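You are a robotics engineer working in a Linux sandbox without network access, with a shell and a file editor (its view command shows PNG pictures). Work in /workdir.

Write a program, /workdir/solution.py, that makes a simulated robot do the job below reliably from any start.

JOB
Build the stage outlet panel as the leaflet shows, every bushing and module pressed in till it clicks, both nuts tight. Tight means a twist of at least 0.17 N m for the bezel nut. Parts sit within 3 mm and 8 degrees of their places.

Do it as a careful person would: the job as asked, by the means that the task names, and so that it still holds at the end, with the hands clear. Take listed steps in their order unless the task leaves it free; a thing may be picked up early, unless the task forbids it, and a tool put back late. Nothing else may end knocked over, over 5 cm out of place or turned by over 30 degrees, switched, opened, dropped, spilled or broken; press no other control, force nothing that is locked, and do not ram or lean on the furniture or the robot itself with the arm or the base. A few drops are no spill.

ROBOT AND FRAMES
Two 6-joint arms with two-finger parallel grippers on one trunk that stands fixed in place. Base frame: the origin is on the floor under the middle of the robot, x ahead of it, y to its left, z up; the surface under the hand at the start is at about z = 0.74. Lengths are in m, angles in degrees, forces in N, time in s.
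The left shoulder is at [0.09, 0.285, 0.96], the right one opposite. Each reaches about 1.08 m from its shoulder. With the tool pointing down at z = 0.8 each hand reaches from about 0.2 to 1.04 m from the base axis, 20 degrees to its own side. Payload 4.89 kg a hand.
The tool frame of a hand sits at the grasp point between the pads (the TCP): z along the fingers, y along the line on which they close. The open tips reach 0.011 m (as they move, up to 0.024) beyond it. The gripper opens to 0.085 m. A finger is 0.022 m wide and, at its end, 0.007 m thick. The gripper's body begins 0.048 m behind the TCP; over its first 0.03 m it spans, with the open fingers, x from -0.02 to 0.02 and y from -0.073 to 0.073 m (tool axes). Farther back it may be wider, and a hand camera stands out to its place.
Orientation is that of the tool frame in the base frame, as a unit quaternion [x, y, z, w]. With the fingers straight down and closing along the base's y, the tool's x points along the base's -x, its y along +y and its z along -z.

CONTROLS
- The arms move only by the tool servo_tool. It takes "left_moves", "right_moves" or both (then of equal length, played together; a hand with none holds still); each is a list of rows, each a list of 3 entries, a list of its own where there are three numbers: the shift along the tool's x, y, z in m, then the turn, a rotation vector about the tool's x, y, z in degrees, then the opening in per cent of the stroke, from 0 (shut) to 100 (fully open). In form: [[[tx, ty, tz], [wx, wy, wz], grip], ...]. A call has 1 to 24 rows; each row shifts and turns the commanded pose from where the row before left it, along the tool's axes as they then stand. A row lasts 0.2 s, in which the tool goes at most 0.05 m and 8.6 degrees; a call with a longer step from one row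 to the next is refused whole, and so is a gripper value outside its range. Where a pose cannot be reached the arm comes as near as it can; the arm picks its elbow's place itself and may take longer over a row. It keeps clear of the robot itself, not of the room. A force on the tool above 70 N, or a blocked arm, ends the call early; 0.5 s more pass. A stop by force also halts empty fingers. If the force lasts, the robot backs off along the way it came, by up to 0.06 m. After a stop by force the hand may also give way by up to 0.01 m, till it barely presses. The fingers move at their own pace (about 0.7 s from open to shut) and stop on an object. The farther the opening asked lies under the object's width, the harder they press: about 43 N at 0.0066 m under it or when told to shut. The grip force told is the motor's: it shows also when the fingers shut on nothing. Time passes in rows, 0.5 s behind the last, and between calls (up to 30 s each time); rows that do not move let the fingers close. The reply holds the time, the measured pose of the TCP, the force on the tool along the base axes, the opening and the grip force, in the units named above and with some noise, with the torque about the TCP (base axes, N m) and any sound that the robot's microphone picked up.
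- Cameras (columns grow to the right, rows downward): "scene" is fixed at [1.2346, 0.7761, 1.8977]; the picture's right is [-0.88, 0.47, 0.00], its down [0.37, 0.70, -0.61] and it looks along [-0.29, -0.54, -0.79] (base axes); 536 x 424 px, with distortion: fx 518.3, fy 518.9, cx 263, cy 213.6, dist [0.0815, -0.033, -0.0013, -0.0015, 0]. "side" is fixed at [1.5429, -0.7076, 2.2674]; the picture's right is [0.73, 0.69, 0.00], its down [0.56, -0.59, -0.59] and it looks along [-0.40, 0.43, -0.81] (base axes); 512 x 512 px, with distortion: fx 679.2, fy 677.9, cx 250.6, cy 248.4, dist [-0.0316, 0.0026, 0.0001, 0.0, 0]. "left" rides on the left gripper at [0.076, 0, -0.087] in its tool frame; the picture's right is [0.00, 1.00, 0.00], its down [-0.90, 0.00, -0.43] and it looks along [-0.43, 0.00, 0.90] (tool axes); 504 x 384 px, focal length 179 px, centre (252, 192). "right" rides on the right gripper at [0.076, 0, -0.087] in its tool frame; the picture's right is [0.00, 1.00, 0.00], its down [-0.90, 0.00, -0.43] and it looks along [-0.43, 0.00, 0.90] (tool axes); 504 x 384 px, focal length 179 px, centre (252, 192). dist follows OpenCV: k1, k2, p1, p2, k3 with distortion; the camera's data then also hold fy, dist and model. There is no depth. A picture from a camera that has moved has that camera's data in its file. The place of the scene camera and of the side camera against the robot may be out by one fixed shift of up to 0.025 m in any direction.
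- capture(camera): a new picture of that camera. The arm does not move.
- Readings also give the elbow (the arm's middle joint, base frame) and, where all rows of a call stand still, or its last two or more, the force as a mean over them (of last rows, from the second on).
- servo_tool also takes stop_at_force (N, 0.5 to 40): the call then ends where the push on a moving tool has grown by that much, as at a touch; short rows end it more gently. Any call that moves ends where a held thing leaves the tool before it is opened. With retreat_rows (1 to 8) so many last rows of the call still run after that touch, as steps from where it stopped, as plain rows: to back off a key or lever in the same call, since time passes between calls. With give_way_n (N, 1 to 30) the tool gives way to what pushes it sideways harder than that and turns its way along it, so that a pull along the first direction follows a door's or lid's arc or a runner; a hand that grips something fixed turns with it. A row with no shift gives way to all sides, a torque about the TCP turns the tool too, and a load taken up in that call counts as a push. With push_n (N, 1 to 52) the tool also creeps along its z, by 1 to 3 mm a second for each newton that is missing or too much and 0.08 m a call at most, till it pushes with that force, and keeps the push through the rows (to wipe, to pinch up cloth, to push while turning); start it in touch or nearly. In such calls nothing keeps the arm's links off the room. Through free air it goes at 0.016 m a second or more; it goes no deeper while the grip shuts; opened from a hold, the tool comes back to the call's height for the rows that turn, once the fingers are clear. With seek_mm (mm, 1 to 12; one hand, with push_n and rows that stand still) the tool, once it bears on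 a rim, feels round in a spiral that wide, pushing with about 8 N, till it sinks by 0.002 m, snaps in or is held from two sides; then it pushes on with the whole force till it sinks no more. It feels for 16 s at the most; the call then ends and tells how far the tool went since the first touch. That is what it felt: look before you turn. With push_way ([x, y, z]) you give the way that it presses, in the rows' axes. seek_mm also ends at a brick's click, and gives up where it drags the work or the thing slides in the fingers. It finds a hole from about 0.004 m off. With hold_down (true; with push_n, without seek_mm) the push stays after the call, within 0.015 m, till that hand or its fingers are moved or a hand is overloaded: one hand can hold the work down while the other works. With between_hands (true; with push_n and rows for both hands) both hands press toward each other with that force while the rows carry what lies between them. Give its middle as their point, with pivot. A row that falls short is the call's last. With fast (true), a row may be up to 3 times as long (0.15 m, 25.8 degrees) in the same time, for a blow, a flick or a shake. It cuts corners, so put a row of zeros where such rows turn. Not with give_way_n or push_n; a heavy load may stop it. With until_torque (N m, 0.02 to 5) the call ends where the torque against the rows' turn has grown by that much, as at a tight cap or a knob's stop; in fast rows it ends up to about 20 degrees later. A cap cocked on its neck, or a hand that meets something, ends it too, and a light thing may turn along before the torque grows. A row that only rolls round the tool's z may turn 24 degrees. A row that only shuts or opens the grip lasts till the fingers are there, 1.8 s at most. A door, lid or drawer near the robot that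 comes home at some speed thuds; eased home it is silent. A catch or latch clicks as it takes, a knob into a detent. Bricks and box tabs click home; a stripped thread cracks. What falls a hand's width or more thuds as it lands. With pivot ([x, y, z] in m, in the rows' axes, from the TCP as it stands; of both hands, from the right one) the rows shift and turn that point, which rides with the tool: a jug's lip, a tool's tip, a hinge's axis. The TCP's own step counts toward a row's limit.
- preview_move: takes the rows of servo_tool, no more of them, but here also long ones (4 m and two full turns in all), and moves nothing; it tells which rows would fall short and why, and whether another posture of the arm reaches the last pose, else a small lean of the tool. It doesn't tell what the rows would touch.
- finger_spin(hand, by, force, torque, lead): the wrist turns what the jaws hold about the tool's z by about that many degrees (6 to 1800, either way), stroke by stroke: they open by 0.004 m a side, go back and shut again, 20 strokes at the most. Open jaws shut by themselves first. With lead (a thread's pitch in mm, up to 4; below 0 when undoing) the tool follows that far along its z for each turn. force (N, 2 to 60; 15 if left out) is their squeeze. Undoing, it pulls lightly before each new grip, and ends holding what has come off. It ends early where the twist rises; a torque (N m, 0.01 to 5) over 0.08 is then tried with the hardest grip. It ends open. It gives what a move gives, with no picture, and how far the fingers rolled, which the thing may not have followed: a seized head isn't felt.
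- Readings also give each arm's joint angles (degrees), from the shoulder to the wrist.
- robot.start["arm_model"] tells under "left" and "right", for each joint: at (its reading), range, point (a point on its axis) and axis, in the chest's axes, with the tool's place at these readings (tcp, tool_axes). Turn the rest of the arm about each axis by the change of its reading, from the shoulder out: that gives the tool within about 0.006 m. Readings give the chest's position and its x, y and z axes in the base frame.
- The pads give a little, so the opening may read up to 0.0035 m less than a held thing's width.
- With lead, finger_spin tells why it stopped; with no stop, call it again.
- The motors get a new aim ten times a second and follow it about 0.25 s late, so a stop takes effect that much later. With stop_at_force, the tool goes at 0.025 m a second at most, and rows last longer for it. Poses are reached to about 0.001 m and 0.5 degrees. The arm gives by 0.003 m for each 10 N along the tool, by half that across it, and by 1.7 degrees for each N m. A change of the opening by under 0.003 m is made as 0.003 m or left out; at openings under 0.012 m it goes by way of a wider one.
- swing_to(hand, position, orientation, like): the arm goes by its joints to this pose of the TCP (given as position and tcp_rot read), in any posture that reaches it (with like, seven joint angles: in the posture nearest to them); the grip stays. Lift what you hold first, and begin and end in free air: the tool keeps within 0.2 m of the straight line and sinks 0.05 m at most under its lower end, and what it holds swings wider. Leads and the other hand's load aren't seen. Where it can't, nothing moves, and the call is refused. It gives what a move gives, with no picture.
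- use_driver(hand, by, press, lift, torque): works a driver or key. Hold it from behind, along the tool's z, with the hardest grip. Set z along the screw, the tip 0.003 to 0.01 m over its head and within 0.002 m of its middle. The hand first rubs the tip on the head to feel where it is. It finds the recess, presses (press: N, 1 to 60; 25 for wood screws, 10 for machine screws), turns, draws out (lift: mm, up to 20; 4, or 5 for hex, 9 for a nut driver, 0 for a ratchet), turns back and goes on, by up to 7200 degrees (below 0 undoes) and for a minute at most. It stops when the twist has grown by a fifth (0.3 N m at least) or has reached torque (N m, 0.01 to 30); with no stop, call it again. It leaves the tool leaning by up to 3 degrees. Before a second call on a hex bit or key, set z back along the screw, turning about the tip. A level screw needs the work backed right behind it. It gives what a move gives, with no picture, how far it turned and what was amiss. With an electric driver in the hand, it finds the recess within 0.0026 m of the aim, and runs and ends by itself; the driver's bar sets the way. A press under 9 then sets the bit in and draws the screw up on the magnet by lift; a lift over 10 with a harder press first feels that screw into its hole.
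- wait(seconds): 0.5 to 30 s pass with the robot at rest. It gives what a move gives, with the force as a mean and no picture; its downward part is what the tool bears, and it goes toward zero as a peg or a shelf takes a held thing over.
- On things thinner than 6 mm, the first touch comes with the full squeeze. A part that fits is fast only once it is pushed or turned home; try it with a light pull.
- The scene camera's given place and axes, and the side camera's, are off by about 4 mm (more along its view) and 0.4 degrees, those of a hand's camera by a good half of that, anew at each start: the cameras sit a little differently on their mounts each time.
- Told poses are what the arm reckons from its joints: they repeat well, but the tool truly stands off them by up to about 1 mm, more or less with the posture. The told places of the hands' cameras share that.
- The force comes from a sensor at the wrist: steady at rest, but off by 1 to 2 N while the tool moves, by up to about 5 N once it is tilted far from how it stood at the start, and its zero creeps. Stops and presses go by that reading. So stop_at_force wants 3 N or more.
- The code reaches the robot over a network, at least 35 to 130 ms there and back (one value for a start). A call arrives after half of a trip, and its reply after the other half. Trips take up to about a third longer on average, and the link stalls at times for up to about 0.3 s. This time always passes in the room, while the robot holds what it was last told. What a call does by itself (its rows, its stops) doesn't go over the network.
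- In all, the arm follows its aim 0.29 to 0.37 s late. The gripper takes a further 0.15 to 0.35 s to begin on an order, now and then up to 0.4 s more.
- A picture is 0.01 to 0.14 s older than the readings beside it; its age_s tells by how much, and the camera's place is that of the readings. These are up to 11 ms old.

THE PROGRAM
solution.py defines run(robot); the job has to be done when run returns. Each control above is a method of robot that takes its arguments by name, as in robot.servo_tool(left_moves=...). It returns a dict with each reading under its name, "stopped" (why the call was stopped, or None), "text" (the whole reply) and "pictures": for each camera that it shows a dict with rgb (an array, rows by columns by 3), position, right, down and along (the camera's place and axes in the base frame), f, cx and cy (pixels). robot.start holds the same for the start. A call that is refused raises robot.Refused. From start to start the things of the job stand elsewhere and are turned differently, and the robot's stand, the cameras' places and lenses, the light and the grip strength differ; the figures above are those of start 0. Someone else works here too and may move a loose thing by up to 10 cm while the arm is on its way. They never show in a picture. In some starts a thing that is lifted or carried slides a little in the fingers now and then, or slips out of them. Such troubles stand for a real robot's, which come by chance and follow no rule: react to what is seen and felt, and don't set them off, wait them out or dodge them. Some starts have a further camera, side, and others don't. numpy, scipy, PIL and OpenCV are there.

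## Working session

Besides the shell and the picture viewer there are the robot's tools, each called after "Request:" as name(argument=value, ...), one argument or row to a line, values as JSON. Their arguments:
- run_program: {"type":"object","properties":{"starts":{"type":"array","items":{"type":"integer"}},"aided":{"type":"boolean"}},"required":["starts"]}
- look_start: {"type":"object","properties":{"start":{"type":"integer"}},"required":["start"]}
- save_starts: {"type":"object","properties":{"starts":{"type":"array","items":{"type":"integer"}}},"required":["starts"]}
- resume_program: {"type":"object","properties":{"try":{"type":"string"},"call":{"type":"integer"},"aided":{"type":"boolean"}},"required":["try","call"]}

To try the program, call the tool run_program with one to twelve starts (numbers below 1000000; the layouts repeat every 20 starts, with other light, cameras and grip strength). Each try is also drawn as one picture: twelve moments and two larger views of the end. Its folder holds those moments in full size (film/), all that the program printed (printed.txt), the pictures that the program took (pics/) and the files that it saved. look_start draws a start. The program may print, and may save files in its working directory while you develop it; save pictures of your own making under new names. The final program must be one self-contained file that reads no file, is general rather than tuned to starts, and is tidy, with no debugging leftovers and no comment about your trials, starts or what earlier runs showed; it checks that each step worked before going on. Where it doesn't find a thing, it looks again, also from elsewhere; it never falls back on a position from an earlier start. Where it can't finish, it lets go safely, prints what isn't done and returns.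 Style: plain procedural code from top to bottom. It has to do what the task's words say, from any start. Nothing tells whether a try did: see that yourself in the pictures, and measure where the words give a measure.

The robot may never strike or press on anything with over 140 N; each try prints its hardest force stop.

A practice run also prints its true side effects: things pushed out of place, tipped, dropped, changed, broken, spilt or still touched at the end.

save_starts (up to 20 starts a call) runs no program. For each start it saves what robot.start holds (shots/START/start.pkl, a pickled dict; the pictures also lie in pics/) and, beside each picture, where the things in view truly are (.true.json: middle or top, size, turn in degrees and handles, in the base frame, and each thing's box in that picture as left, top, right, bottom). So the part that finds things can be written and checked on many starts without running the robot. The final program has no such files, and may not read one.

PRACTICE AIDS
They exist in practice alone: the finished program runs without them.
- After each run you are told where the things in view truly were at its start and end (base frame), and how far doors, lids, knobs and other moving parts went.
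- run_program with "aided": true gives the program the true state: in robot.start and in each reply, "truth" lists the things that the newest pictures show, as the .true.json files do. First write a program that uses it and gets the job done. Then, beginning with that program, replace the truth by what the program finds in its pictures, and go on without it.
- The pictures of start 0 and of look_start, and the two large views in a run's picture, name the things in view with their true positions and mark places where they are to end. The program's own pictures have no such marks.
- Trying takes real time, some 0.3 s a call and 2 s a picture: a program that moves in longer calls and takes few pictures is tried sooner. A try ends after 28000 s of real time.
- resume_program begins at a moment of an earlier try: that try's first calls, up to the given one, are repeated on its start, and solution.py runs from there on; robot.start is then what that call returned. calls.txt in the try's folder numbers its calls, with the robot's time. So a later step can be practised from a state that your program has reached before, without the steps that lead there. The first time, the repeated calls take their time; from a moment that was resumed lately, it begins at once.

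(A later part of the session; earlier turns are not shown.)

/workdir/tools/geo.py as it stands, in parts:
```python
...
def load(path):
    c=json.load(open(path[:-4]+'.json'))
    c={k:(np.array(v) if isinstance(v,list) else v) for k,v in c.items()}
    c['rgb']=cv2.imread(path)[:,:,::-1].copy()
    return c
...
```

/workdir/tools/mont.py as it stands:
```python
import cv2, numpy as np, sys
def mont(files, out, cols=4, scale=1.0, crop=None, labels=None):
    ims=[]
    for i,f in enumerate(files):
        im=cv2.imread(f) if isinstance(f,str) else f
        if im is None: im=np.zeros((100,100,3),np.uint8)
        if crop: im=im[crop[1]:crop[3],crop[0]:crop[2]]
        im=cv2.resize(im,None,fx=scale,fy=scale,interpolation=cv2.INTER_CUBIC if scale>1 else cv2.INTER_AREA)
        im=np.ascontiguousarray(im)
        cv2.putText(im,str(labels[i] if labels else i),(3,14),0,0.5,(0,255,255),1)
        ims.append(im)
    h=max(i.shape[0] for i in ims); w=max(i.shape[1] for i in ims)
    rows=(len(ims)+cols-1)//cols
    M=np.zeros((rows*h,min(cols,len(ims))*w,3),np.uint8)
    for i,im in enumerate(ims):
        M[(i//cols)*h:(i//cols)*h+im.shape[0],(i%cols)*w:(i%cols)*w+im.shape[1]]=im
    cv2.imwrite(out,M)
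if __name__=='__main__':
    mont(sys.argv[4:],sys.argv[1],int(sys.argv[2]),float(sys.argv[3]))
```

View /workdir/v/a.png

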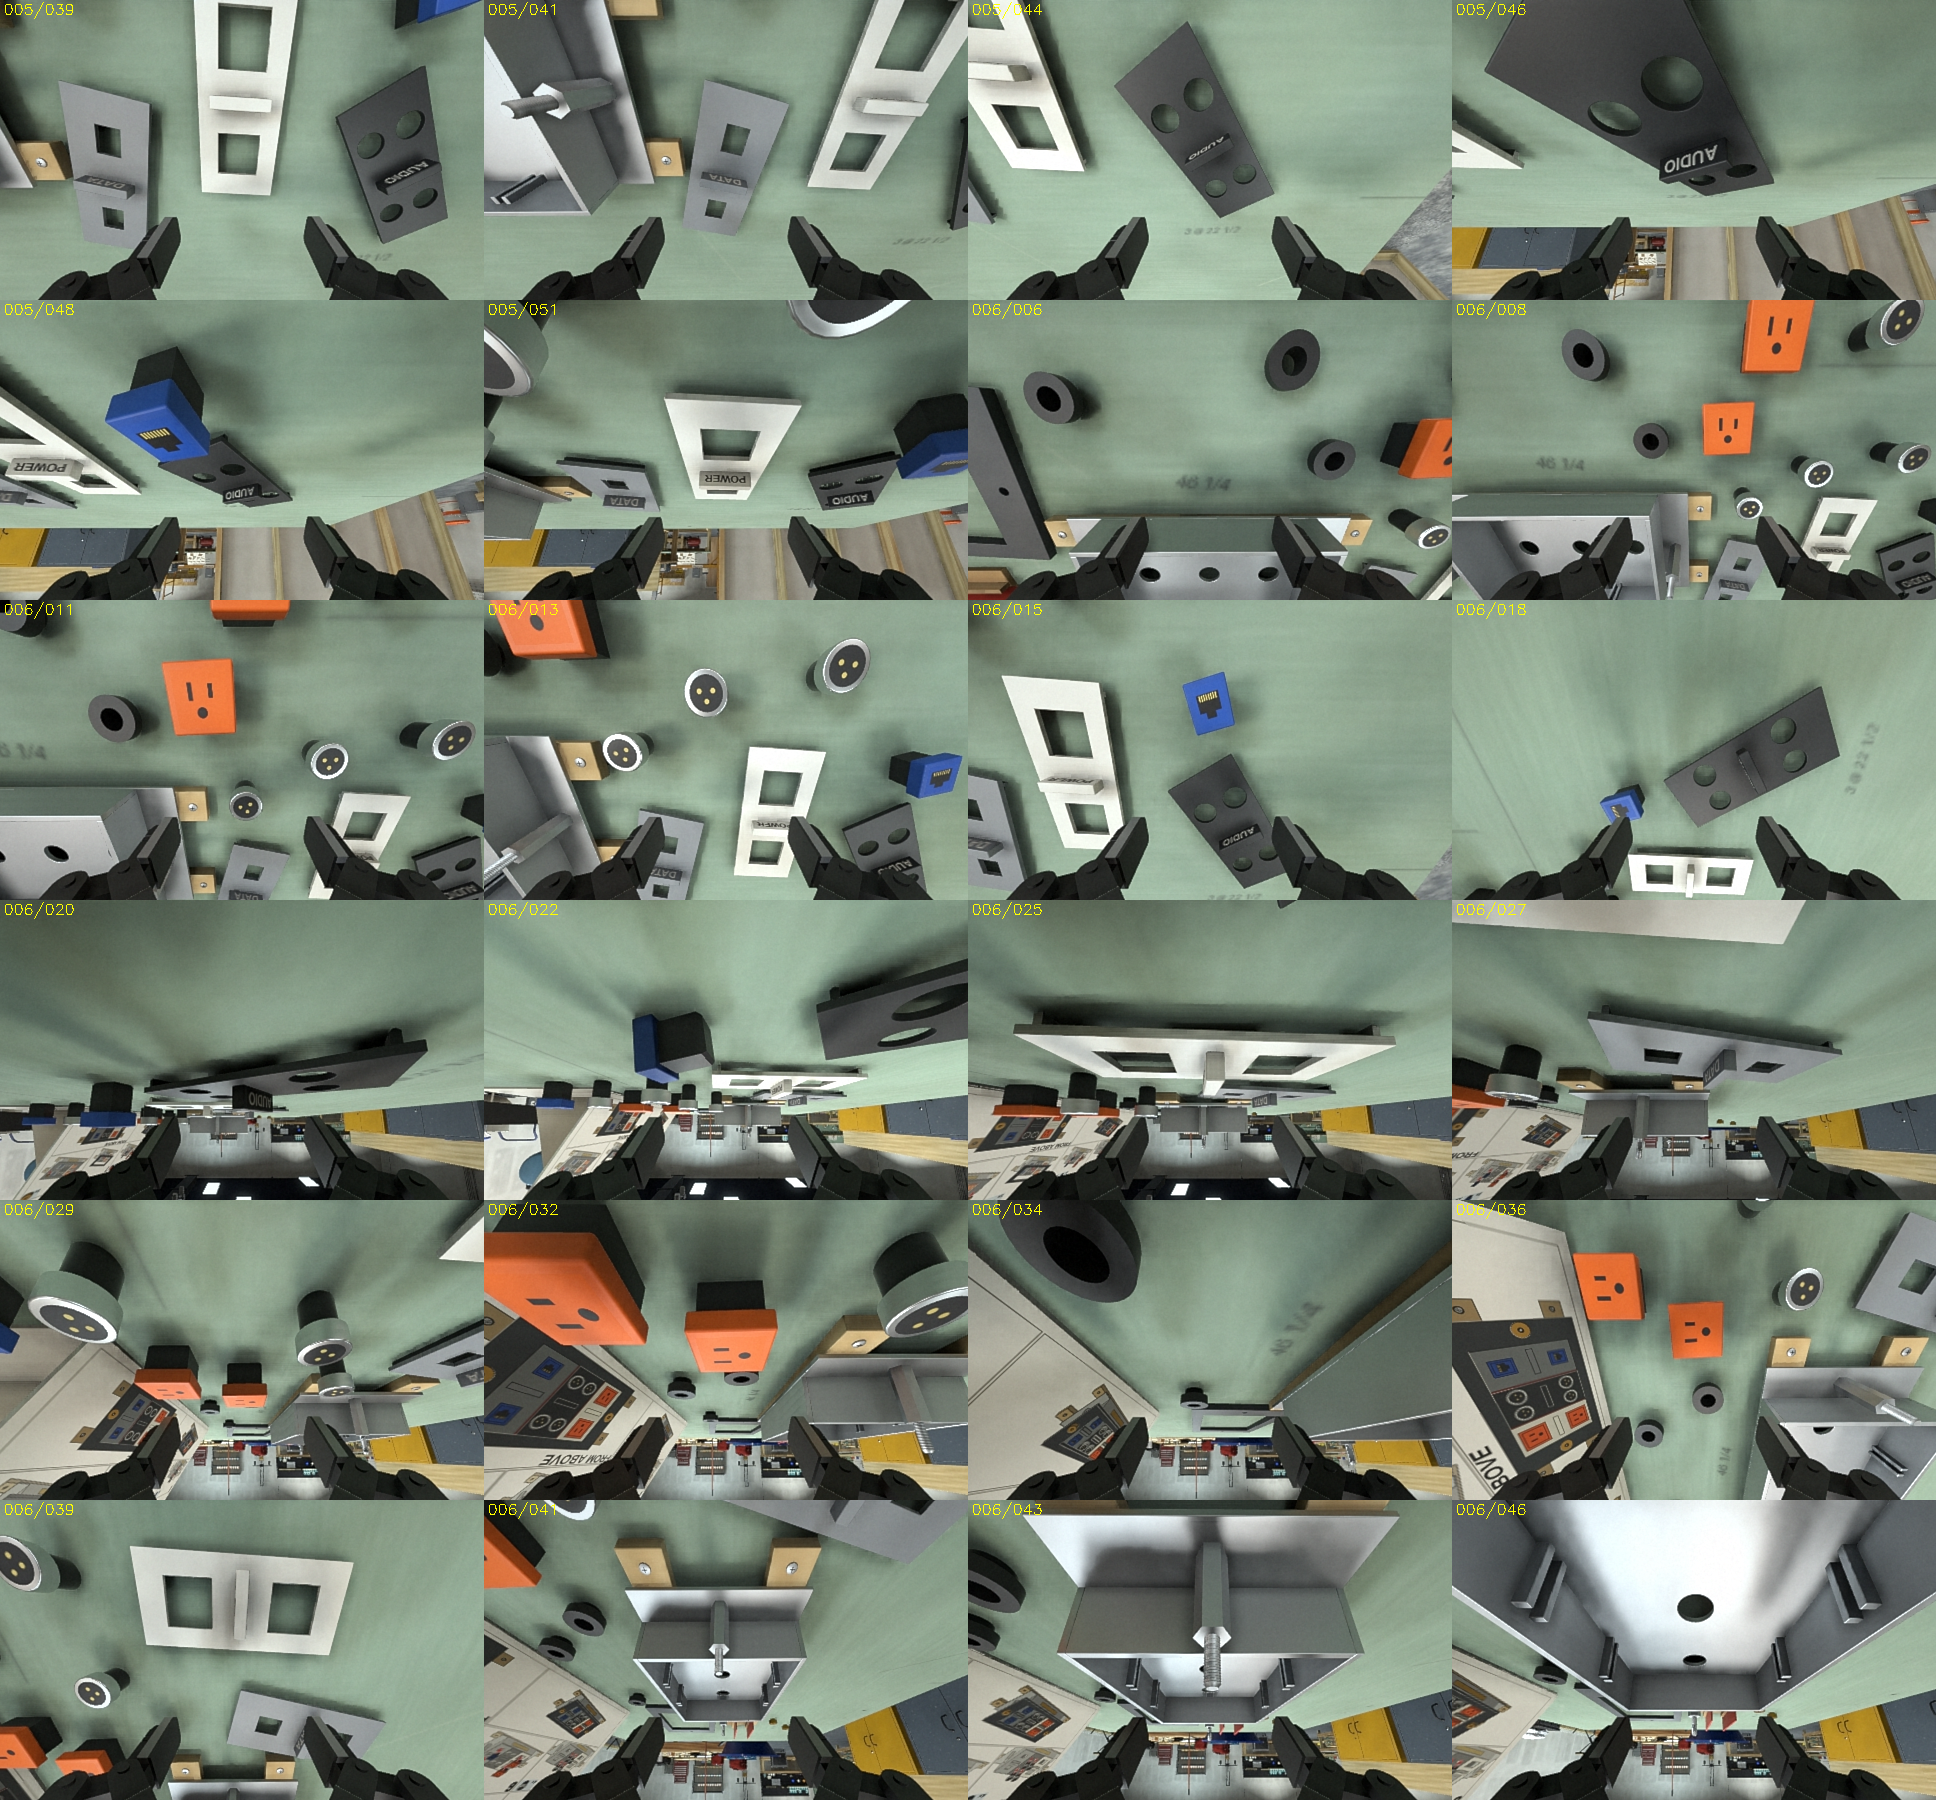

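```bash
cd /workdir; mkdir -p src; cat > src/20_geometry.py <<'E'
# ------------------------------------------------------------------ geometry

def frame(xyz, yaw=0.0):
    """Pose matrix of an upright thing."""
    c, s = np.cos(np.radians(yaw)), np.sin(np.radians(yaw))
    return np.array([[c, -s, 0, xyz[0]], [s, c, 0, xyz[1]], [0, 0, 1, xyz[2]], [0, 0, 0, 1.0]])


def twist(step):
    """Pose matrix of a shift and a rotation vector."""
    pose = np.eye(4)
    pose[:3, :3] = cv2.Rodrigues(np.radians(np.array(step[3:6], float)))[0]
    pose[:3, 3] = step[:3]
    return pose


def apply(pose, points):
    return np.asarray(points, float) @ pose[:3, :3].T + pose[:3, 3]


def yaw_of(pose):
    return np.degrees(np.arctan2(pose[1, 0], pose[0, 0]))


def tilt_of(pose):
    return np.degrees(np.arccos(np.clip(pose[2, 2], -1, 1)))


def wrap(angle, period=360.0):
    return (angle + period / 2) % period - period / 2


def outline(prism, step):
    """Points round a prism's cross-section, and the tangents there."""
    shape, a, b, _, _, x, y, _ = prism
    if shape == "round":
        t = np.linspace(0, 2 * np.pi, max(8, int(np.pi * a / step)), endpoint=False)
        return np.c_[x + a / 2 * np.cos(t), y + a / 2 * np.sin(t)], np.c_[-np.sin(t), np.cos(t)]
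    corners = np.array([[a, -b], [a, b], [-a, b], [-a, -b], [a, -b]]) / 2 + [x, y]
    points, tangents = [], []
    for p, q in zip(corners, corners[1:]):
        n = max(1, int(norm(q - p) / step))
        points.append(p + (q - p) * (np.arange(n)[:, None] + 0.5) / n)
        tangents.append(np.tile((q - p) / norm(q - p), (n, 1)))
    return np.vstack(points), np.vstack(tangents)


def crossing(prism, starts, ways, grow):
    """Where rays enter and leave a prism, as fractions of their length."""
    shape, a, b, z0, z1, x, y, _ = prism
    p = starts - [x, y, (z0 + z1) / 2]
    half = np.array([a, b, z1 - z0]) / 2 + grow
    ways = np.where(abs(ways) < 1e-9, 1e-9, ways)
    near, far = (-half * np.sign(ways) - p) / ways, (half * np.sign(ways) - p) / ways
    if shape == "round":
        square = (ways[:, :2] ** 2).sum(1)
        middle = -(p[:, :2] * ways[:, :2]).sum(1) / square
        reach = middle ** 2 - ((p[:, :2] ** 2).sum(1) - half[0] ** 2) / square
        reach = np.sign(reach) * np.sqrt(abs(reach))
        near[:, 0], far[:, 0] = middle - reach, middle + reach
    return np.maximum(near.max(1), 0), np.minimum(far.min(1), 1)


def hidden(model, pose, points, eye, grow=-0.05):
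    """Which points a thing hides from the eye."""
    back = inv(pose)
    starts = apply(back, points)
    ways = apply(back, eye) - starts
    holes = [crossing(p, starts, ways, [-grow, -grow, abs(grow) + 0.1]) for p in model if p[7] == "hole"]
    covered = np.zeros(len(points), bool)
    for prism in model:
        if prism[7] in ("solid", "plain"):
            enter, leave = crossing(prism, starts, ways, grow)
            hit = enter < leave
            for opens, closes in holes:
                hit &= ~((opens <= enter) & (closes >= leave))
            covered |= hit
    return covered


def prism_distance(prism, points):
    shape, a, b, z0, z1, x, y, _ = prism
    p = points - [x, y, (z0 + z1) / 2]
    if shape == "round":
        out = np.c_[np.hypot(p[:, 0], p[:, 1]) - a / 2, abs(p[:, 2]) - (z1 - z0) / 2]
    else:
        out = abs(p) - np.array([a, b, z1 - z0]) / 2
    return norm(np.maximum(out, 0), axis=1) + np.minimum(out.max(1), 0)


def distance(model, pose, points):
    """Signed distance of points from a thing."""
    local = apply(inv(pose), points)
    gap = np.min([prism_distance(p, local) for p in model if p[7] in ("solid", "plain")], axis=0)
    for p in model:
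        if p[7] == "hole":
            gap = np.maximum(gap, -prism_distance(p[:3] + (p[3] - 10, p[4] + 10) + p[5:], local))
    return gap


E
cat > src/30_fit.py <<'E'
# ------------------------------------------------------------------ fitting models to pictures

def project(view, points):
    p = apply(inv(view["pose"]), points)
    return p[..., :2] / np.maximum(p[..., 2:], 1.0) * view["f"] + view["centre"]


def on_plane(view, pixels, z):
    ways = np.c_[(np.atleast_2d(pixels) - view["centre"]) / view["f"], np.ones(len(np.atleast_2d(pixels)))]
    ways = ways @ view["pose"][:3, :3].T
    eye = view["pose"][:3, 3]
    return eye + ways * (z - eye[2]) / np.minimum(ways[:, 2:], -0.05)


def sample(image, pixels):
    pixels = np.asarray(pixels, np.float32)
    flat = pixels.reshape(len(pixels), -1, 2)
    found = cv2.remap(image, flat[..., 0], flat[..., 1], cv2.INTER_CUBIC, borderMode=cv2.BORDER_REPLICATE)
    return found.reshape(pixels.shape[:-1] + image.shape[2:])


def in_sight(view, points, others=()):
    """Which points lie in the picture, clear of the gripper and of other things."""
    pixels = project(view, points)
    seen = ((pixels > 5) & (pixels < np.array(view["rgb"].shape[1::-1]) - 6)).all(1)
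    for model, pose in list(view["covers"]) + list(others):
        seen &= ~hidden(model, pose, points, view["pose"][:3, 3], 1.0)
    return seen


def visible_edges(view, model, pose, others=(), step=2.0):
    """Points on the model's edges that the camera can see, and their tangents, in the model's frame."""
    eye = apply(inv(pose), view["pose"][:3, 3])
    points, tangents = [], []
    for prism in model:
        shape, a, b, z0, z1, x, y, role = prism
        if role == "plain":
            continue
        ring, along = outline(prism, step if max(a, b) < 50 else 2 * step)
        for z in {z0, z1}:
            points.append(np.c_[ring, np.full(len(ring), z)])
            tangents.append(np.c_[along, np.zeros(len(ring))])
        if role == "solid":
            if shape == "round":
                bearing = np.arctan2(eye[1] - y, eye[0] - x)
                t = bearing + np.array([-1, 1]) * np.arccos(a / max(a, 2 * np.hypot(eye[0] - x, eye[1] - y)))
                posts = np.c_[np.cos(t), np.sin(t)] * a / 2
            else:
                posts = np.array([[a, b], [a, -b], [-a, b], [-a, -b]]) / 2
            for z in np.arange(z0 + step, z1 - step / 2, step):
                points.append(np.c_[posts + [x, y], np.full(len(posts), z)])
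                tangents.append(np.tile([0, 0, 1.0], (len(posts), 1)))
    points, tangents = np.vstack(points), np.vstack(tangents)
    seen = ~hidden(model, np.eye(4), points, eye) & in_sight(view, apply(pose, points), others)
    return points[seen], tangents[seen]


def edge_normals(view, pose, points, tangents):
    pixels = project(view, apply(pose, points))
    along = project(view, apply(pose, points + 0.1 * tangents)) - pixels
    along /= norm(along, axis=1, keepdims=True) + 1e-9
    return pixels, along[:, ::-1] * [1, -1]


def match_edges(view, pose, points, tangents, reach):
    """The picture's edges next to the model's: their pixels, normals and weights."""
    pixels, normals = edge_normals(view, pose, points, tangents)
    steps = np.arange(-reach - 1, reach + 1.01, 0.5)
    slope = sample(view["slope"][0], pixels[:, None] + steps[:, None] * normals[:, None]) * normals[:, None, :1]
    slope += sample(view["slope"][1], pixels[:, None] + steps[:, None] * normals[:, None]) * normals[:, None, 1:]
    slope = norm(slope, axis=2)
    peaks = (slope[:, 1:-1] >= slope[:, :-2]) & (slope[:, 1:-1] > slope[:, 2:])
    best = np.argmax(peaks * slope[:, 1:-1] * np.exp(-(steps[1:-1] / reach) ** 2 * 1.5), axis=1)
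    rows = np.arange(len(points))
    before, peak, after = slope[rows, best], slope[rows, best + 1], slope[rows, best + 2]
    offset = steps[best + 1] + 0.25 * np.clip((after - before) / np.maximum(2 * peak - before - after, 1e-6), -1, 1)
    found = pixels + offset[:, None] * normals
    weights = peaks[rows, best] * peak ** 2 / (peak ** 2 + 10.0 ** 2)
    # Edges that run close together blur into one, so they count for less.
    apart = pixels[None] - pixels[:, None]
    across = abs((apart * normals[:, None]).sum(2))
    crowded = (norm(apart, axis=2) < 3.2) & (across > 0.7) & (across < 2.6) & (abs(normals @ normals.T) > 0.92)
    return found, normals, weights * np.where(crowded.any(1), 0.25, 1.0)


def solve(misses, weights, spreads, start, scale):
    """Robust least squares on misses(x), with x held near zero by its spreads."""
    x, spreads = np.array(start, float), np.array(spreads, float)
    free = np.flatnonzero(spreads)
    base = misses(x)
    slopes = np.stack([(misses(x + 0.01 * np.eye(len(x))[i]) - base) / 0.01 for i in free], axis=1)
    step = np.zeros(len(free))
    for _ in range(5):
        w = weights / (1 + ((base + slopes @ step) / scale) ** 2)
        normal = slopes.T @ (slopes * w[:, None]) + np.diag(spreads[free] ** -2)
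        step = -np.linalg.solve(normal, slopes.T @ (w * base) + x[free] / spreads[free] ** 2)
    x[free] += step
    return x


def fit(views, model, pose, spreads, others=(), reaches=(4, 3, 2, 1.5, 1.5)):
    """Refines a pose on the edges in the views. Gives the pose and the share of edges that agree."""
    x = np.zeros(6)
    for reach in reaches:
        now, matches = pose @ twist(x), []
        for view in views:
            points, tangents = visible_edges(view, model, now, others)
            if len(points) > 8:
                matches.append((view, points) + match_edges(view, now, points, tangents, reach))
        if not matches:
            return pose, 0.0

        def misses(step):
            return np.concatenate([((project(v, apply(pose @ twist(step), p)) - found) * normals).sum(1)
                                   for v, p, found, normals, _ in matches])

        weights = np.concatenate([m[4] for m in matches])
        x = solve(misses, weights, spreads, x, reach / 3)
    return pose @ twist(x), float(np.mean((abs(misses(x)) < 0.9) & (weights > 0.08)))


E
cat > tools/dv.py <<'E'
import sys,glob,json,pickle,itertools; sys.path.insert(0,'/workdir/tools')
import numpy as np, cv2
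from numpy.linalg import inv,norm
from scipy.spatial.transform import Rotation
from mont import mont
np.set_printoptions(precision=2,suppress=True,linewidth=170)
for f in ('20_geometry','30_fit'): exec(open(f'/workdir/src/{f}.py').read())
CAL=pickle.load(open('/workdir/cal0.pkl','rb'))
CAL={h:np.r_[e[:3]*1000,np.degrees(e[3:6])] for h,e in CAL.items()}
def block(a,b,z0,z1,x=0,y=0,role='solid'): return ('block',a,b,z0,z1,x,y,role)
def disc(a,z0,z1,x=0,y=0,role='solid'): return ('round',a,a,z0,z1,x,y,role)
def V(run,n,h,cal=None):
    f=glob.glob(f'/workdir/runs/{run:03d}_*/pics/{n:03d}_{h}.png')[0]
    c=json.load(open(f[:-4]+'.json')); rgb=cv2.imread(f)[:,:,::-1].copy()
    T=np.eye(4);T[:3,:3]=np.c_[c['right'],c['down'],c['along']];T[:3,3]=np.array(c['position'])*1000
    sm=cv2.GaussianBlur(rgb.astype('f4'),(0,0),0.6)
    return dict(told=T,pose=T@twist(CAL[h] if cal is None else cal),f=c['f'],centre=np.array([c['cx']-.5,c['cy']-.5]),rgb=rgb,covers=[],slope=[cv2.Scharr(sm,-1,1,0)/32,cv2.Scharr(sm,-1,0,1)/32])
def draw(view,model,pose,size=400,pad=8,others=()):
    p,t=visible_edges(view,model,pose,others,1.0); px=project(view,apply(pose,p))
    if len(px)==0: return np.zeros((size,size,3),np.uint8)
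    c=(px.min(0)+px.max(0))/2; k=size/((px.max(0)-px.min(0)).max()+2*pad)
    M=np.array([[k,0,size/2-k*c[0]],[0,k,size/2-k*c[1]]])
    im=cv2.warpAffine(view['rgb'][:,:,::-1],M,(size,size),flags=cv2.INTER_CUBIC)
    for q in (px-c)*k+size/2: cv2.circle(im,(int(round(q[0])),int(round(q[1]))),0,(255,0,255),2 if k>4 else 1)
    return im
def shape_fit(make,p0,items,sp=(5,5,0,0,0,5),iters=6):
    p=np.array(p0,float)
    items=[[v,T] for v,T in items]
    for it in range(iters):
        A=[];B=[];W=[]
        for item in items:
            item[1],q=fit(item[0],make(p),item[1],sp,reaches=(4,3,2) if it==0 else (2,))
        for k,(vs,T) in enumerate(items):
            for v in vs:
                pts,tan=visible_edges(v,make(p),T)
                if len(pts)<8: continue
                found,nor,w=match_edges(v,T,pts,tan,3 if it<3 else 2)
                base=((project(v,apply(T,pts))-found)*nor).sum(1)
                m0=make(p); 
                own=np.argmin([abs(prism_distance(pr,pts))+1e-3*(pr[7]=='solid')+9*(pr[7]=='plain')+1e-6*pr[1]*pr[2]/1e3 for pr in m0],0)
                J=[]
                for i in range(len(p)):
                    m1=make(p+0.01*np.eye(len(p))[i]); P=pts.copy()
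                    for j,(a,b) in enumerate(zip(m0,m1)):
                        s=own==j
                        P[s,0]=(P[s,0]-a[5])*b[1]/a[1]+b[5];P[s,1]=(P[s,1]-a[6])*b[2]/a[2]+b[6]
                        P[s,2]=(P[s,2]-a[3])*((b[4]-b[3])/(a[4]-a[3]) if a[4]>a[3] else 1)+b[3]
                    J.append((((project(v,apply(T,P))-found)*nor).sum(1)-base)/0.01)
                J=np.array(J).T
                Jp=np.array([(((project(v,apply(T@twist(0.01*np.eye(6)[i]),pts))-found)*nor).sum(1)-base)/0.01 for i in range(3)]).T
                ww=np.sqrt(w/(1+(base/(1.0 if it<3 else 0.6))**2))[:,None]
                J=np.r_[J*ww,np.zeros((3,len(p)))];Jp=np.r_[Jp*ww,np.eye(3)/0.25];b=np.r_[base*ww[:,0],0,0,0]
                Pm=Jp@np.linalg.pinv(Jp); A.append(J-Pm@J);B.append(b-Pm@b)
        A=np.vstack(A);B=np.concatenate(B)
        p-=np.linalg.solve(A.T@A+np.eye(len(p))*0.5,A.T@B)
    print(p,[ (T[:3,3],round(yaw_of(T),1)) for v,T in items])
    return [draw(v,make(p),T,320) for vs,T in items for v in vs]
E
cat > /tmp/g.py <<'E'
exec(open('/workdir/tools/dv.py').read())
L=lambda *a:[V(r,n,'left') for r,n in a]
ims=[]
ims+=shape_fit(lambda p:[disc(p[0],0,p[1]),disc(p[2],p[1],p[3]),disc(p[4],0,p[3],role='hole')],[21,10,30,18,14],[(L((6,6),(6,8)),frame([682,51,740])),(L((6,11),(6,41),(6,43)),frame([743,94,740])),(L((6,6),),frame([720,-24,740]))])
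ims+=shape_fit(lambda p:[block(p[0],p[0],0,p[1]),block(p[2],p[2],p[1],p[3]),block(p[4],p[5],p[3],p[3],p[6],-p[7],'mark'),block(p[8],p[5],p[3],p[3],p[6],p[7],'mark'),disc(p[9],p[3],p[3],p[10],0,'mark')],[31,22,38,32.5,10,2.5,-4,5.5,8,6,8],[(L((6,11),(6,29),(6,32),(6,36)),frame([732,158,740],2)),(L((6,8),(6,29)),frame([675,185,740]))])
ims+=shape_fit(lambda p:[disc(p[0],0,p[1]),disc(p[2],p[1],p[3]),disc(p[4],p[3],p[3],role='mark')]+[disc(p[5],p[9],p[9],x,y,'mark') for x,y in ((p[6],p[7]),(p[6],-p[7]),(p[8],0))],[19,22,25,32,19,3,-2,4,4.5,32.5],[(L((6,13),(6,29),(6,36)),frame([769,239,740],3)),(L((6,13),(6,29),(6,39)),frame([756,315,740],-7))])
ims+=shape_fit(lambda p:[block(p[0],p[1],0,p[2]),block(p[3],p[4],p[2],p[5]),block(p[6],p[7],p[5],p[5],p[8],0,'mark')],[20,17,22,27,23,32,10,13,-1],[(L((6,13),(6,15),(6,18),(5,48),(6,20),(3,5)),frame([819,398,740],16))])
mont(ims,'v/a.png',6)
E
python3 /tmp/g.py
```

```text
[18.25  8.53 30.23 18.7  14.6 ] [(array([681.57,  50.74, 740.  ]), np.float64(-0.0)), (array([741.28,  92.32, 740.  ]), np.float64(0.0)), (array([721.53, -24.41, 740.  ]), np.float64(0.0))]
[30.79 22.68 37.88 33.41  9.19  2.49 -4.51  5.79  7.24  5.87  6.8 ] [(array([732.3 , 156.28, 740.  ]), np.float64(2.4)), (array([674.33, 184.25, 740.  ]), np.float64(-0.2))]
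[18.1  22.04 24.77 32.09 19.45  2.68 -1.56  3.89  3.86 32.87] [(array([768.8 , 237.97, 740.  ]), np.float64(3.3)), (array([755.15, 315.35, 740.  ]), np.float64(-6.3))]
[20.23 16.92 23.97 26.72 22.64 34.4   9.09 12.17 -1.04] [(array([818.98, 397.57, 740.  ]), np.float64(15.8))]
```

View /workdir/v/a.png

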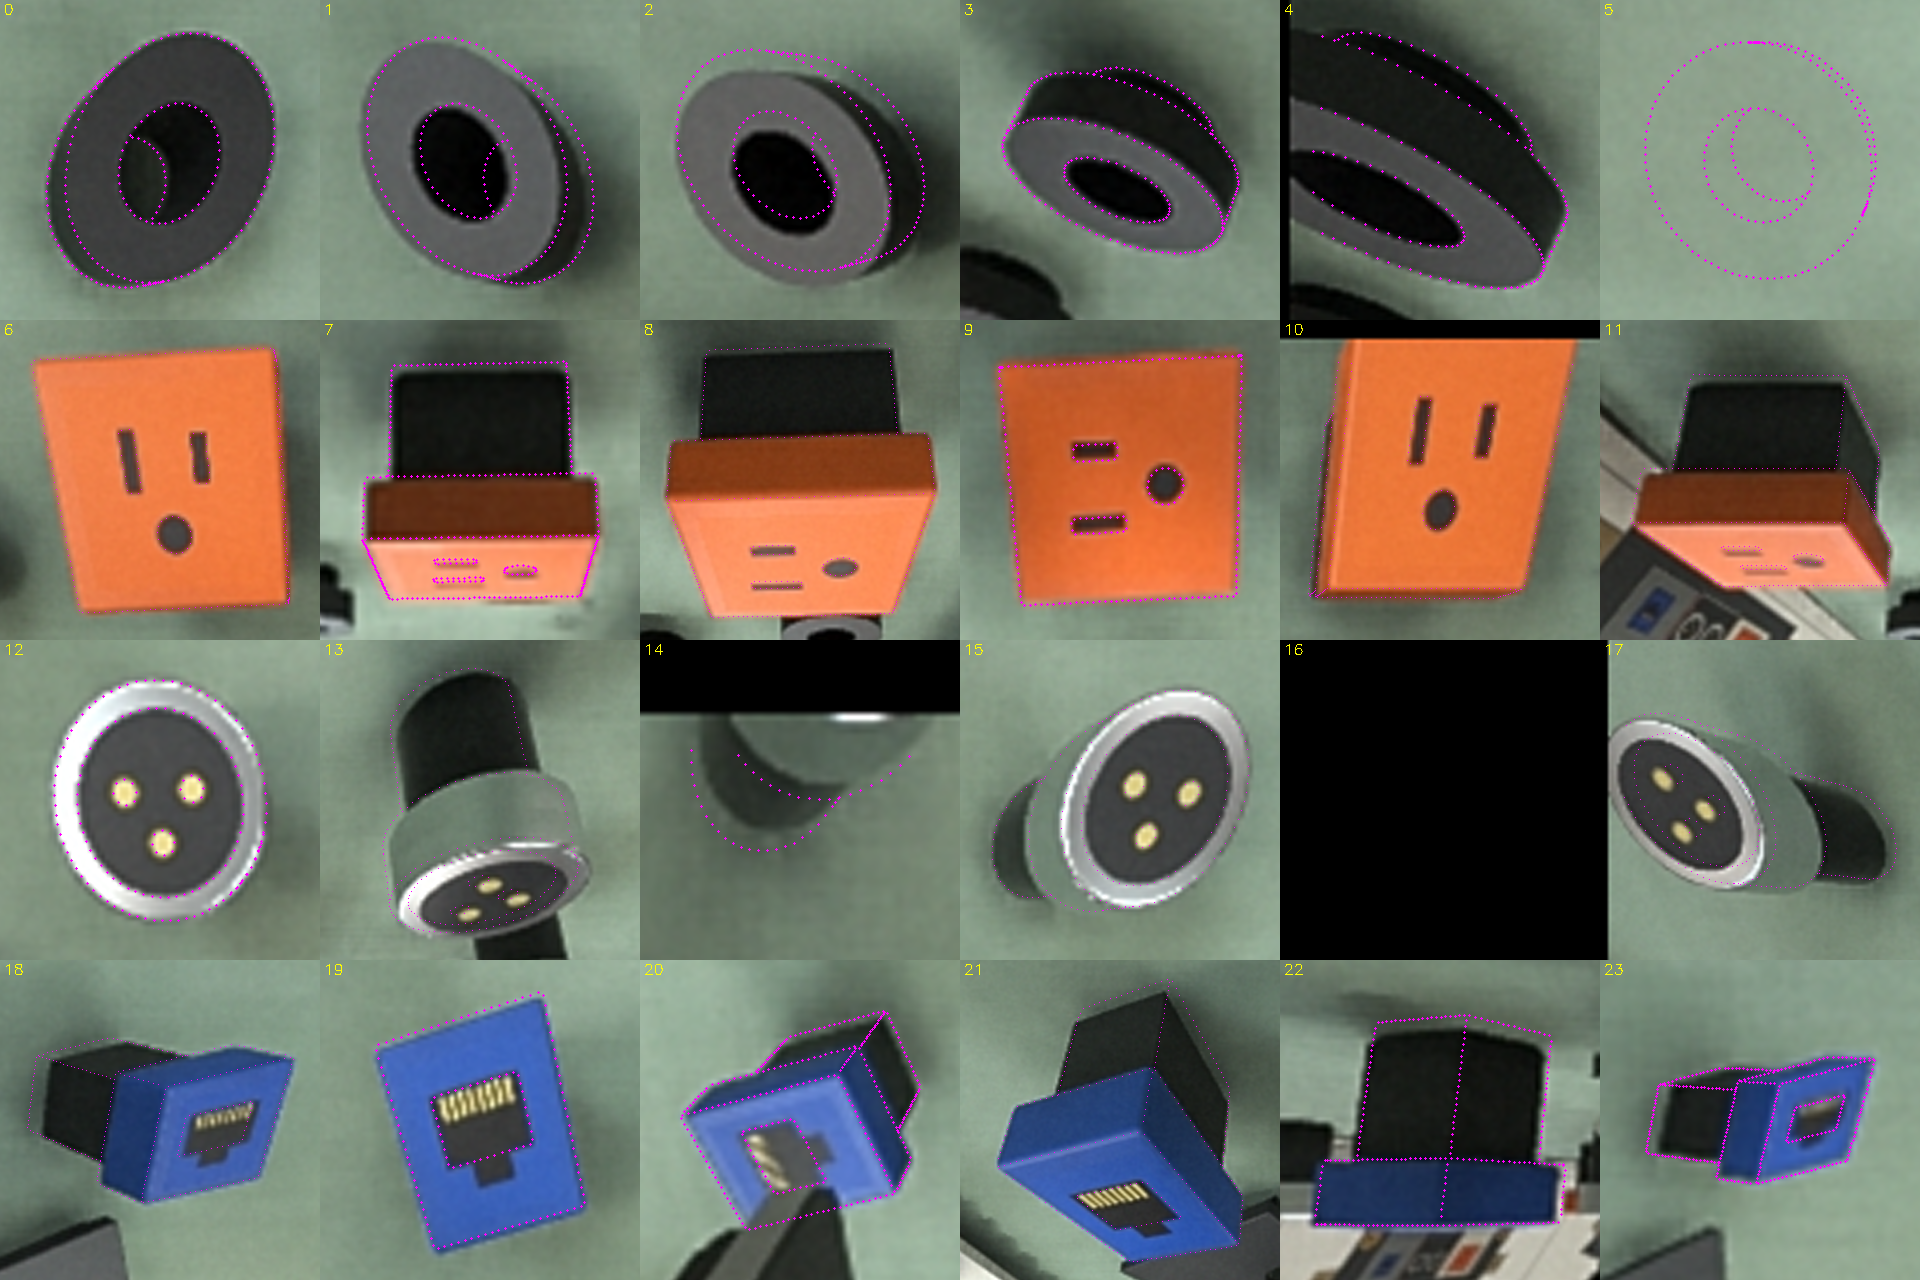

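```bash
cd /workdir; cat >> tools/dv.py <<'E'
MOUNT=np.array([[0,-0.9030,-0.4297,76],[1,0,0,0],[0,-0.4297,0.9030,-87],[0,0,0,1]])
def tip(w): return 11+np.sqrt(57.5**2-(w/2-5.7)**2)-44
def gripper(w):
    t=tip(w);m=[disc(75,-140,-65)]
    for s in (1,-1): m+=[block(22,8,t-38,t,0,s*(w/2+4)),block(39,31,-65,t-38,0,s*(w/2+16))]
    return m
V0=V
def V(run,n,h,cal=None,w=85):
    v=V0(run,n,h,cal); v['covers']=[(gripper(w),v['pose']@inv(MOUNT))]; return v
def calibrate(items,c0,verbose=True):
    # items: (views, model, pose)
    x=np.r_[c0,np.zeros(6*len(items))]
    for reach in (4,3,2,2,1.5,1.5):
        M=[]
        for k,(vs,m,T) in enumerate(items):
            for v in vs:
                v['pose']=v['told']@twist(x[:6]); now=T@twist(x[6+6*k:12+6*k])
                p,t=visible_edges(v,m,now)
                if len(p)>8: M.append((k,v,T,p)+match_edges(v,now,p,t,reach))
        def misses(x,split=False):
            o=[((project({**v,'pose':v['told']@twist(x[:6])},apply(T@twist(x[6+6*k:12+6*k]),p))-f)*n).sum(1) for k,v,T,p,f,n,w in M]
            return o if split else np.concatenate(o)
        x=solve(misses,np.concatenate([m[-1]/max(20,m[-1].sum())*20 for m in M]),[2,2,2,.2,.2,.2]+[9,9,9,0,0,5]*len(items),x,reach/3)
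    if verbose:
        print('cal',x[:6],[round(float(np.median(abs(o))),2) for o in misses(x,True)])
        for k,(vs,m,T) in enumerate(items): T=T@twist(x[6+6*k:12+6*k]); print(T[:3,3],yaw_of(T))
    return x[:6]
E
cat > /tmp/g2.py <<'E'
exec(open('/workdir/tools/dv.py').read())
L=lambda *a:[V(r,n,'left') for r,n in a]
R=lambda *a:[V(4,n,'right') for n in a]
def box(p):
    m=[block(p[0],p[1],-2,0),block(p[0],p[2],0,p[3]),block(p[4],p[5],0,p[3],role='hole')]
    m+=[disc(p[6],-2,0,0,y*p[7],'hole') for y in (-1,0,1)]
    return m
pb=[138,240,190,40,132,184,22,62]
vs=lambda:L((3,5),(3,7),(3,10),(4,38),(4,42),(4,44),(4,47),(4,50),(4,61),(4,63),(4,66),(4,69),(6,41),(6,43),(6,46))
for i in range(2):
    CAL['left']=calibrate([(vs(),[disc(22,0,0,0,y*62,'mark') for y in (-1,0,1)]+[disc(1,-5,-4,role='plain')],frame([865,-1,758]))],CAL['left'])
ims=shape_fit(box,pb,[(vs(),frame([865,-1,758]))],sp=(5,5,5,0,0,5))
for r,n,h in ((3,0,'left'),(3,0,'right')):
    d=pickle.load(open('shots/0/start.pkl','rb'));T=np.eye(4);T[:3,:3]=Rotation.from_quat(d[h+'_tcp_rot']).as_matrix();T[:3,3]=np.array(d[h+'_position'])*1000
    v=V(r,n,h);print((inv(T)@v['told'])[:3,3],(inv(T)@v['pose'])[:3,3])
for s in range(6):
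    d=pickle.load(open(f'shots/{s}/start.pkl','rb'))
    print([Rotation.from_quat(d[h+'_tcp_rot']).inv().apply(d['pictures'][h]['position']-d[h+'_position'])*1000 for h in ('left','right')],[Rotation.from_quat(d[h+'_tcp_rot']).inv().apply(d['pictures'][h]['along'])*100 for h in ('left','right')])
mont([f'shots/{s}/pics/000_{h}.png' for s in (0,1,2,14,17,4) for h in ('left','right')],'v/a.png',4,1.8,crop=(130,190,380,384))
E
python3 /tmp/g2.py
```

```text
cal [ 1.52  1.23 -0.85 -0.01  0.2   0.04] [0.25, 0.29, 0.22, 0.3, 0.33, 0.37, 0.36, 0.24, 0.25, 0.25, 0.22, 0.2, 0.57, 0.65, 0.09]
[865.02  -1.05 756.58] 0.07093018887912671
cal [ 1.52  1.23 -0.85 -0.01  0.2   0.04] [0.25, 0.29, 0.22, 0.31, 0.33, 0.37, 0.36, 0.24, 0.25, 0.25, 0.22, 0.2, 0.57, 0.65, 0.09]
[865.02  -1.05 756.58] 0.07081990909182005
[139.95 242.87 190.23  39.53 132.47 182.56  21.64  62.22] [(array([864.99,  -1.08, 757.19]), np.float64(0.1))]
[ 75.02  -2.05 -87.75] [ 74.28  -0.53 -89.04]
[ 74.2  -0.2 -88. ] [ 77.17  -1.08 -91.05]
[array([ 75.02,  -2.05, -87.75]), array([ 74.2,  -0.2, -88. ])] [array([-42.96,  -0.07,  90.31]), array([-42.98,  -0.03,  90.29])]
[array([ 75.4,  -2.2, -87.4]), array([ 74.08,  -0.12, -87.45])] [array([-43.08,   0.06,  90.25]), array([-43.11,  -0.05,  90.22])]
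[array([ 74.98,  -2.15, -87.25]), array([ 74.1 ,   0.02, -87.8 ])] [array([-43.17,  -0.1 ,  90.2 ]), array([-43.14,  -0.16,  90.22])]
[array([ 75. ,  -2.1, -87.7]), array([ 74. ,  -0.3, -88.2])] [array([-42.93,   0.08,  90.31]), array([-42.94,   0.09,  90.31])]
[array([ 74.9 ,  -2.25, -87.4 ]), array([ 74.2 ,  -0.65, -87.9 ])] [array([-42.92,  -0.02,  90.32]), array([-42.89,   0.11,  90.34])]
[array([ 74.9,  -1.9, -87.6]), array([ 74.1,  -0.3, -88. ])] [array([-43.11,  -0.06,  90.23]), array([-43.01,  -0.06,  90.28])]
```

View /workdir/v/a.png

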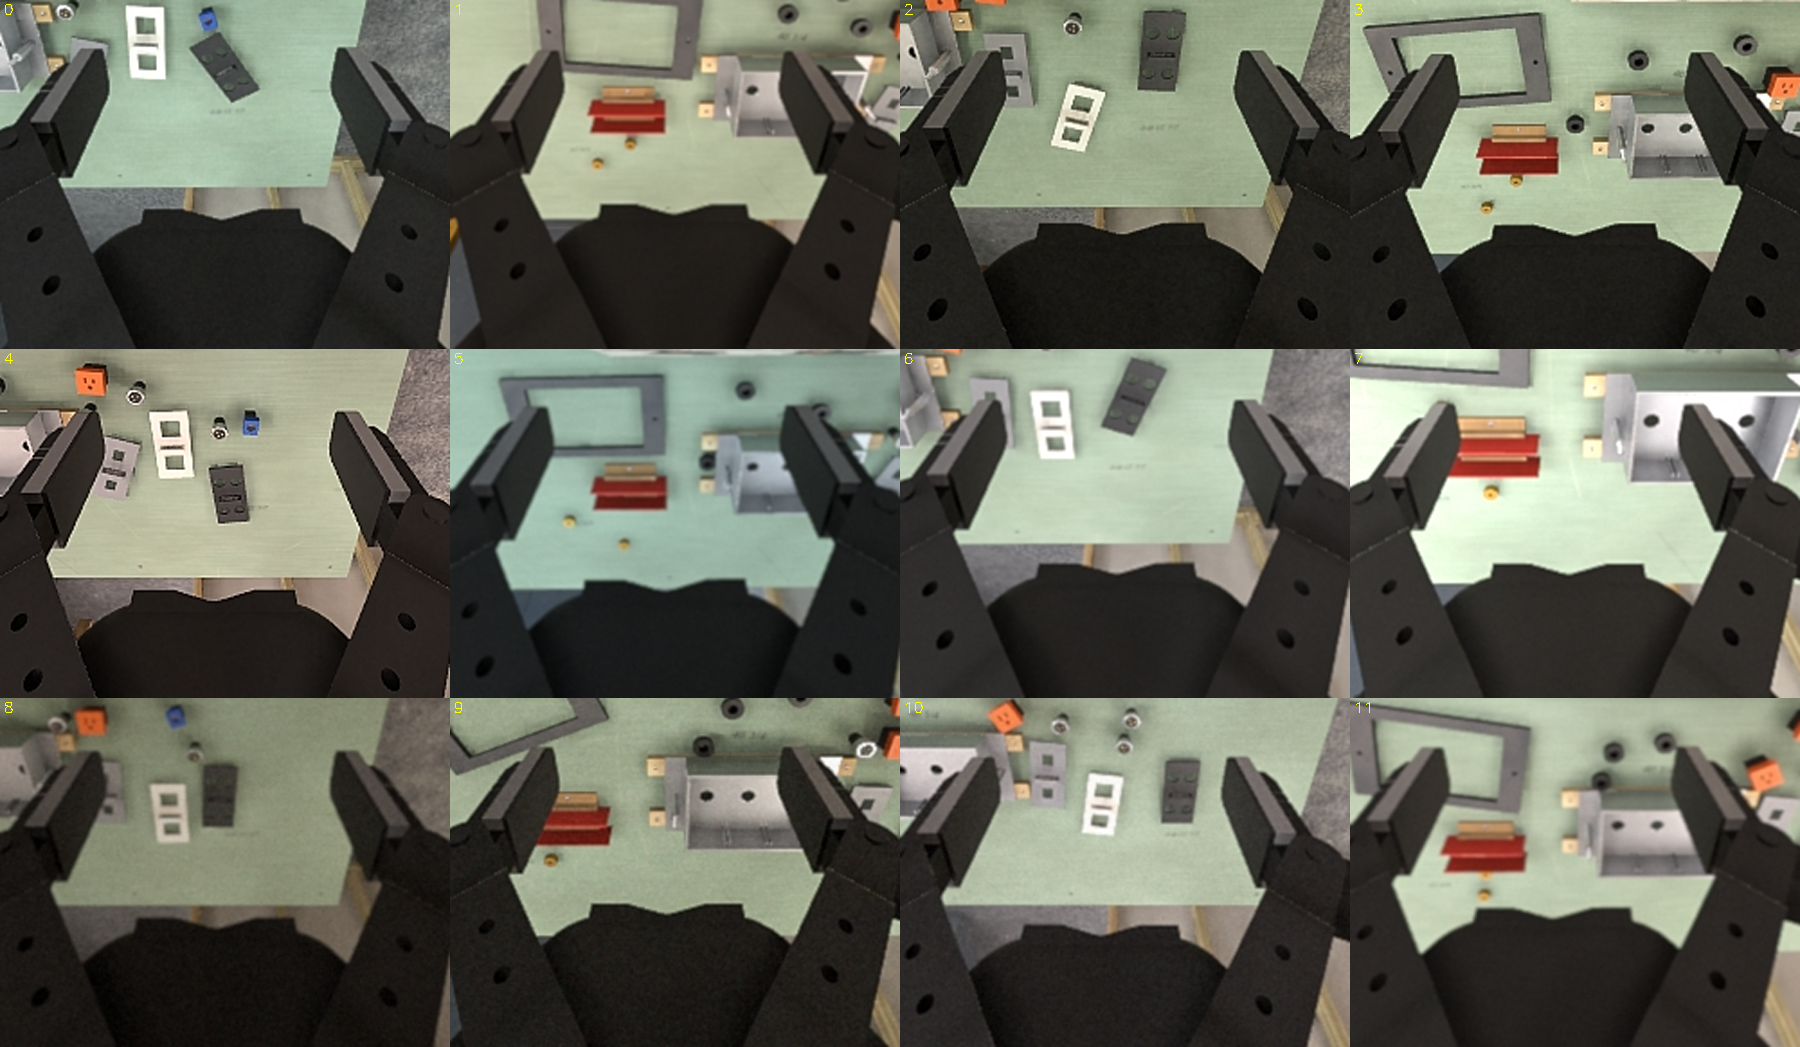

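```bash
cd /workdir; cat >> tools/dv.py <<'E'
CAL['left']=np.array([1.45,1.3,-1.0,-0.01,0.22,0.04])
L=lambda *a:[V(r,n,'left') for r,n in a]
R=lambda *a:[V(4,n,'right') for n in a]
E
sed -i 's/0,(255,0,255),2 if k>4 else 1)/1,(255,0,255),-1)/; s/visible_edges(view,model,pose,others,1.0); px/visible_edges(view,model,pose,others,2.0); px/' tools/dv.py
cat > /tmp/g3.py <<'E'
exec(open('/workdir/tools/dv.py').read())
sp=(5,5,2,0,0,5)
shape_fit(lambda p:[disc(p[0],0,p[1]),disc(p[2],p[1],18),disc(p[3],0,18,role='hole')],[21,8,30,14],[(L((6,6),(6,8),(6,36)),frame([682,51,740])),(L((6,11),(6,41),(6,43),(6,8),(6,36)),frame([743,94,740]))],sp)
shape_fit(lambda p:[block(p[0],p[0],0,p[1]),block(p[2],p[2],p[1],p[3]),block(p[4],p[5],p[11],p[11],p[6],-p[7],'mark'),block(p[8],p[5],p[11],p[11],p[6],p[7],'mark'),disc(p[9],p[11],p[11],p[10],0,'mark')],[31,22,38,32,10,2.5,-4,5.5,8,6,8,32.8],[(L((6,11),(6,29),(6,32),(6,36)),frame([732,158,740],2)),(L((6,8),(6,29)),frame([675,185,740]))],sp)
shape_fit(lambda p:[disc(p[0],0,p[1]),disc(p[2],p[1],p[3]),disc(p[4],p[9],p[9],role='mark')]+[disc(p[5],p[9],p[9],x,y,'mark') for x,y in ((p[6],p[7]),(p[6],-p[7]),(p[8],0))],[19,22,25,32,19,3,-2,4,4.5,32.5],[(L((6,13),(6,29)),frame([769,239,740],3)),(L((6,13),(6,39)),frame([756,315,740],-7))],sp)
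shape_fit(lambda p:[block(p[0],p[1],0,p[2]),block(p[3],p[4],p[2],p[5]),block(p[6],p[7],p[5]+.4,p[5]+.4,p[8],0,'mark')],[20,17,22,27,23,32,10,13,-1],[(L((6,13),(6,15),(6,18),(5,48),(6,20),(3,5)),frame([819,398,741],16))],sp)
ims=[]
def plate(p,holes): return [block(p[0],p[1],p[2],p[3]),block(p[4],p[5],p[3],p[6])]+[block(p[7],p[8],0,p[2],sx*p[9],sy*p[10]) for sx in (1,-1) for sy in (1,-1)]+holes
pp=[140,60,4,8,6,40,23,4,4,63,26]
ims+=shape_fit(lambda p:plate(p,[block(p[11],p[12],p[2],p[3],s*p[13],0,'hole') for s in (1,-1)]),pp+[32,32,35],[(L((6,39),(6,25),(5,51),(5,39),(6,15)),frame([875,294,741],-4))],sp)
ims+=shape_fit(lambda p:plate(p,[block(p[11],p[12],p[2],p[3],s*p[13],0,'hole') for s in (1,-1)]),pp+[21,18,35],[(L((6,27),(5,39),(5,41),(5,51)),frame([934,185,741],-14))],sp)
ims+=shape_fit(lambda p:plate(p,[disc(p[11],p[2],p[3],s*p[13],t*p[12],'hole') for s in (1,-1) for t in (1,-1)]),pp+[20,14,35],[(L((6,18),(5,44),(5,39),(6,20)),frame([927,426,741],32))],sp)
def box(p):
    m=[block(p[0],p[1],-2,0),block(p[0],p[2],0,p[3]),block(p[4],p[5],0,p[3],role='hole')]
    m+=[disc(p[6],-2,0,0,y*p[7],'hole') for y in (-1,0,1)]
    m+=[disc(p[8],0,p[9],0,y*p[10]) for y in (1,-1)]+[disc(p[11],p[9],p[12],0,y*p[10]) for y in (1,-1)]
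    m+=[block(p[13],p[14],-17,p[15],x*p[16],0) for x in (1,-1)]
    return m
ims+=shape_fit(box,[139,243,190,40,133,184,21.6,62,11,42,110,6,64,28,290,-4,50],[(L((3,10),(4,69),(6,41),(6,43),(4,63)),frame([865,-1,757]))],sp)
mont(ims,'v/a.png',6)
c=V(6,46,'left');mont([c['rgb'][:250,:,::-1],V(6,43,'left')['rgb'][:250,:,::-1]],'v/b.png',1,3)
E
python3 /tmp/g3.py
```

```text
[18.54  8.16 29.92 14.28] [(array([682.15,  50.34, 741.34]), np.float64(-0.0)), (array([743.47,  93.02, 741.54]), np.float64(0.0))]
[30.81 21.09 37.57 31.57  9.11  2.47 -4.47  5.75  7.2   5.88  6.71 31.95] [(array([732.4 , 156.73, 741.75]), np.float64(2.3)), (array([674.87, 184.07, 741.73]), np.float64(-0.2))]
[18.23 19.85 24.27 31.04 18.76  2.63 -1.46  3.81  3.8  31.83] [(array([769.2 , 238.59, 742.01]), np.float64(11.5)), (array([755.54, 314.09, 742.52]), np.float64(-6.5))]
[20.57 16.76 20.66 26.71 22.63 30.96  8.93 12.33 -1.31] [(array([819.37, 397.75, 742.59]), np.float64(16.0))]
[140.43  59.9    4.7    8.39   7.5   39.44  21.26   2.25   4.06  61.99  26.13  32.08  32.11  36.15] [(array([874.75, 293.31, 742.39]), np.float64(-3.5))]
[140.12  59.74   5.29   9.1    7.25  39.66  21.62   3.18   5.8   64.25  25.49  22.07  18.02  36.24] [(array([934.94, 183.4 , 741.79]), np.float64(-13.9))]
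[140.3   59.81   4.21   7.88   6.9   39.66  20.65   3.33   5.92  63.21  26.08  20.18  14.56  36.12] [(array([927.2 , 425.57, 743.  ]), np.float64(31.7))]
[140.27 243.   190.6   39.66 132.79 183.02  21.83  62.3   13.16  42.58 110.51   5.64  63.05  29.84 288.14  -5.05  50.3 ] [(array([864.98,  -1.17, 757.06]), np.float64(0.1))]
```

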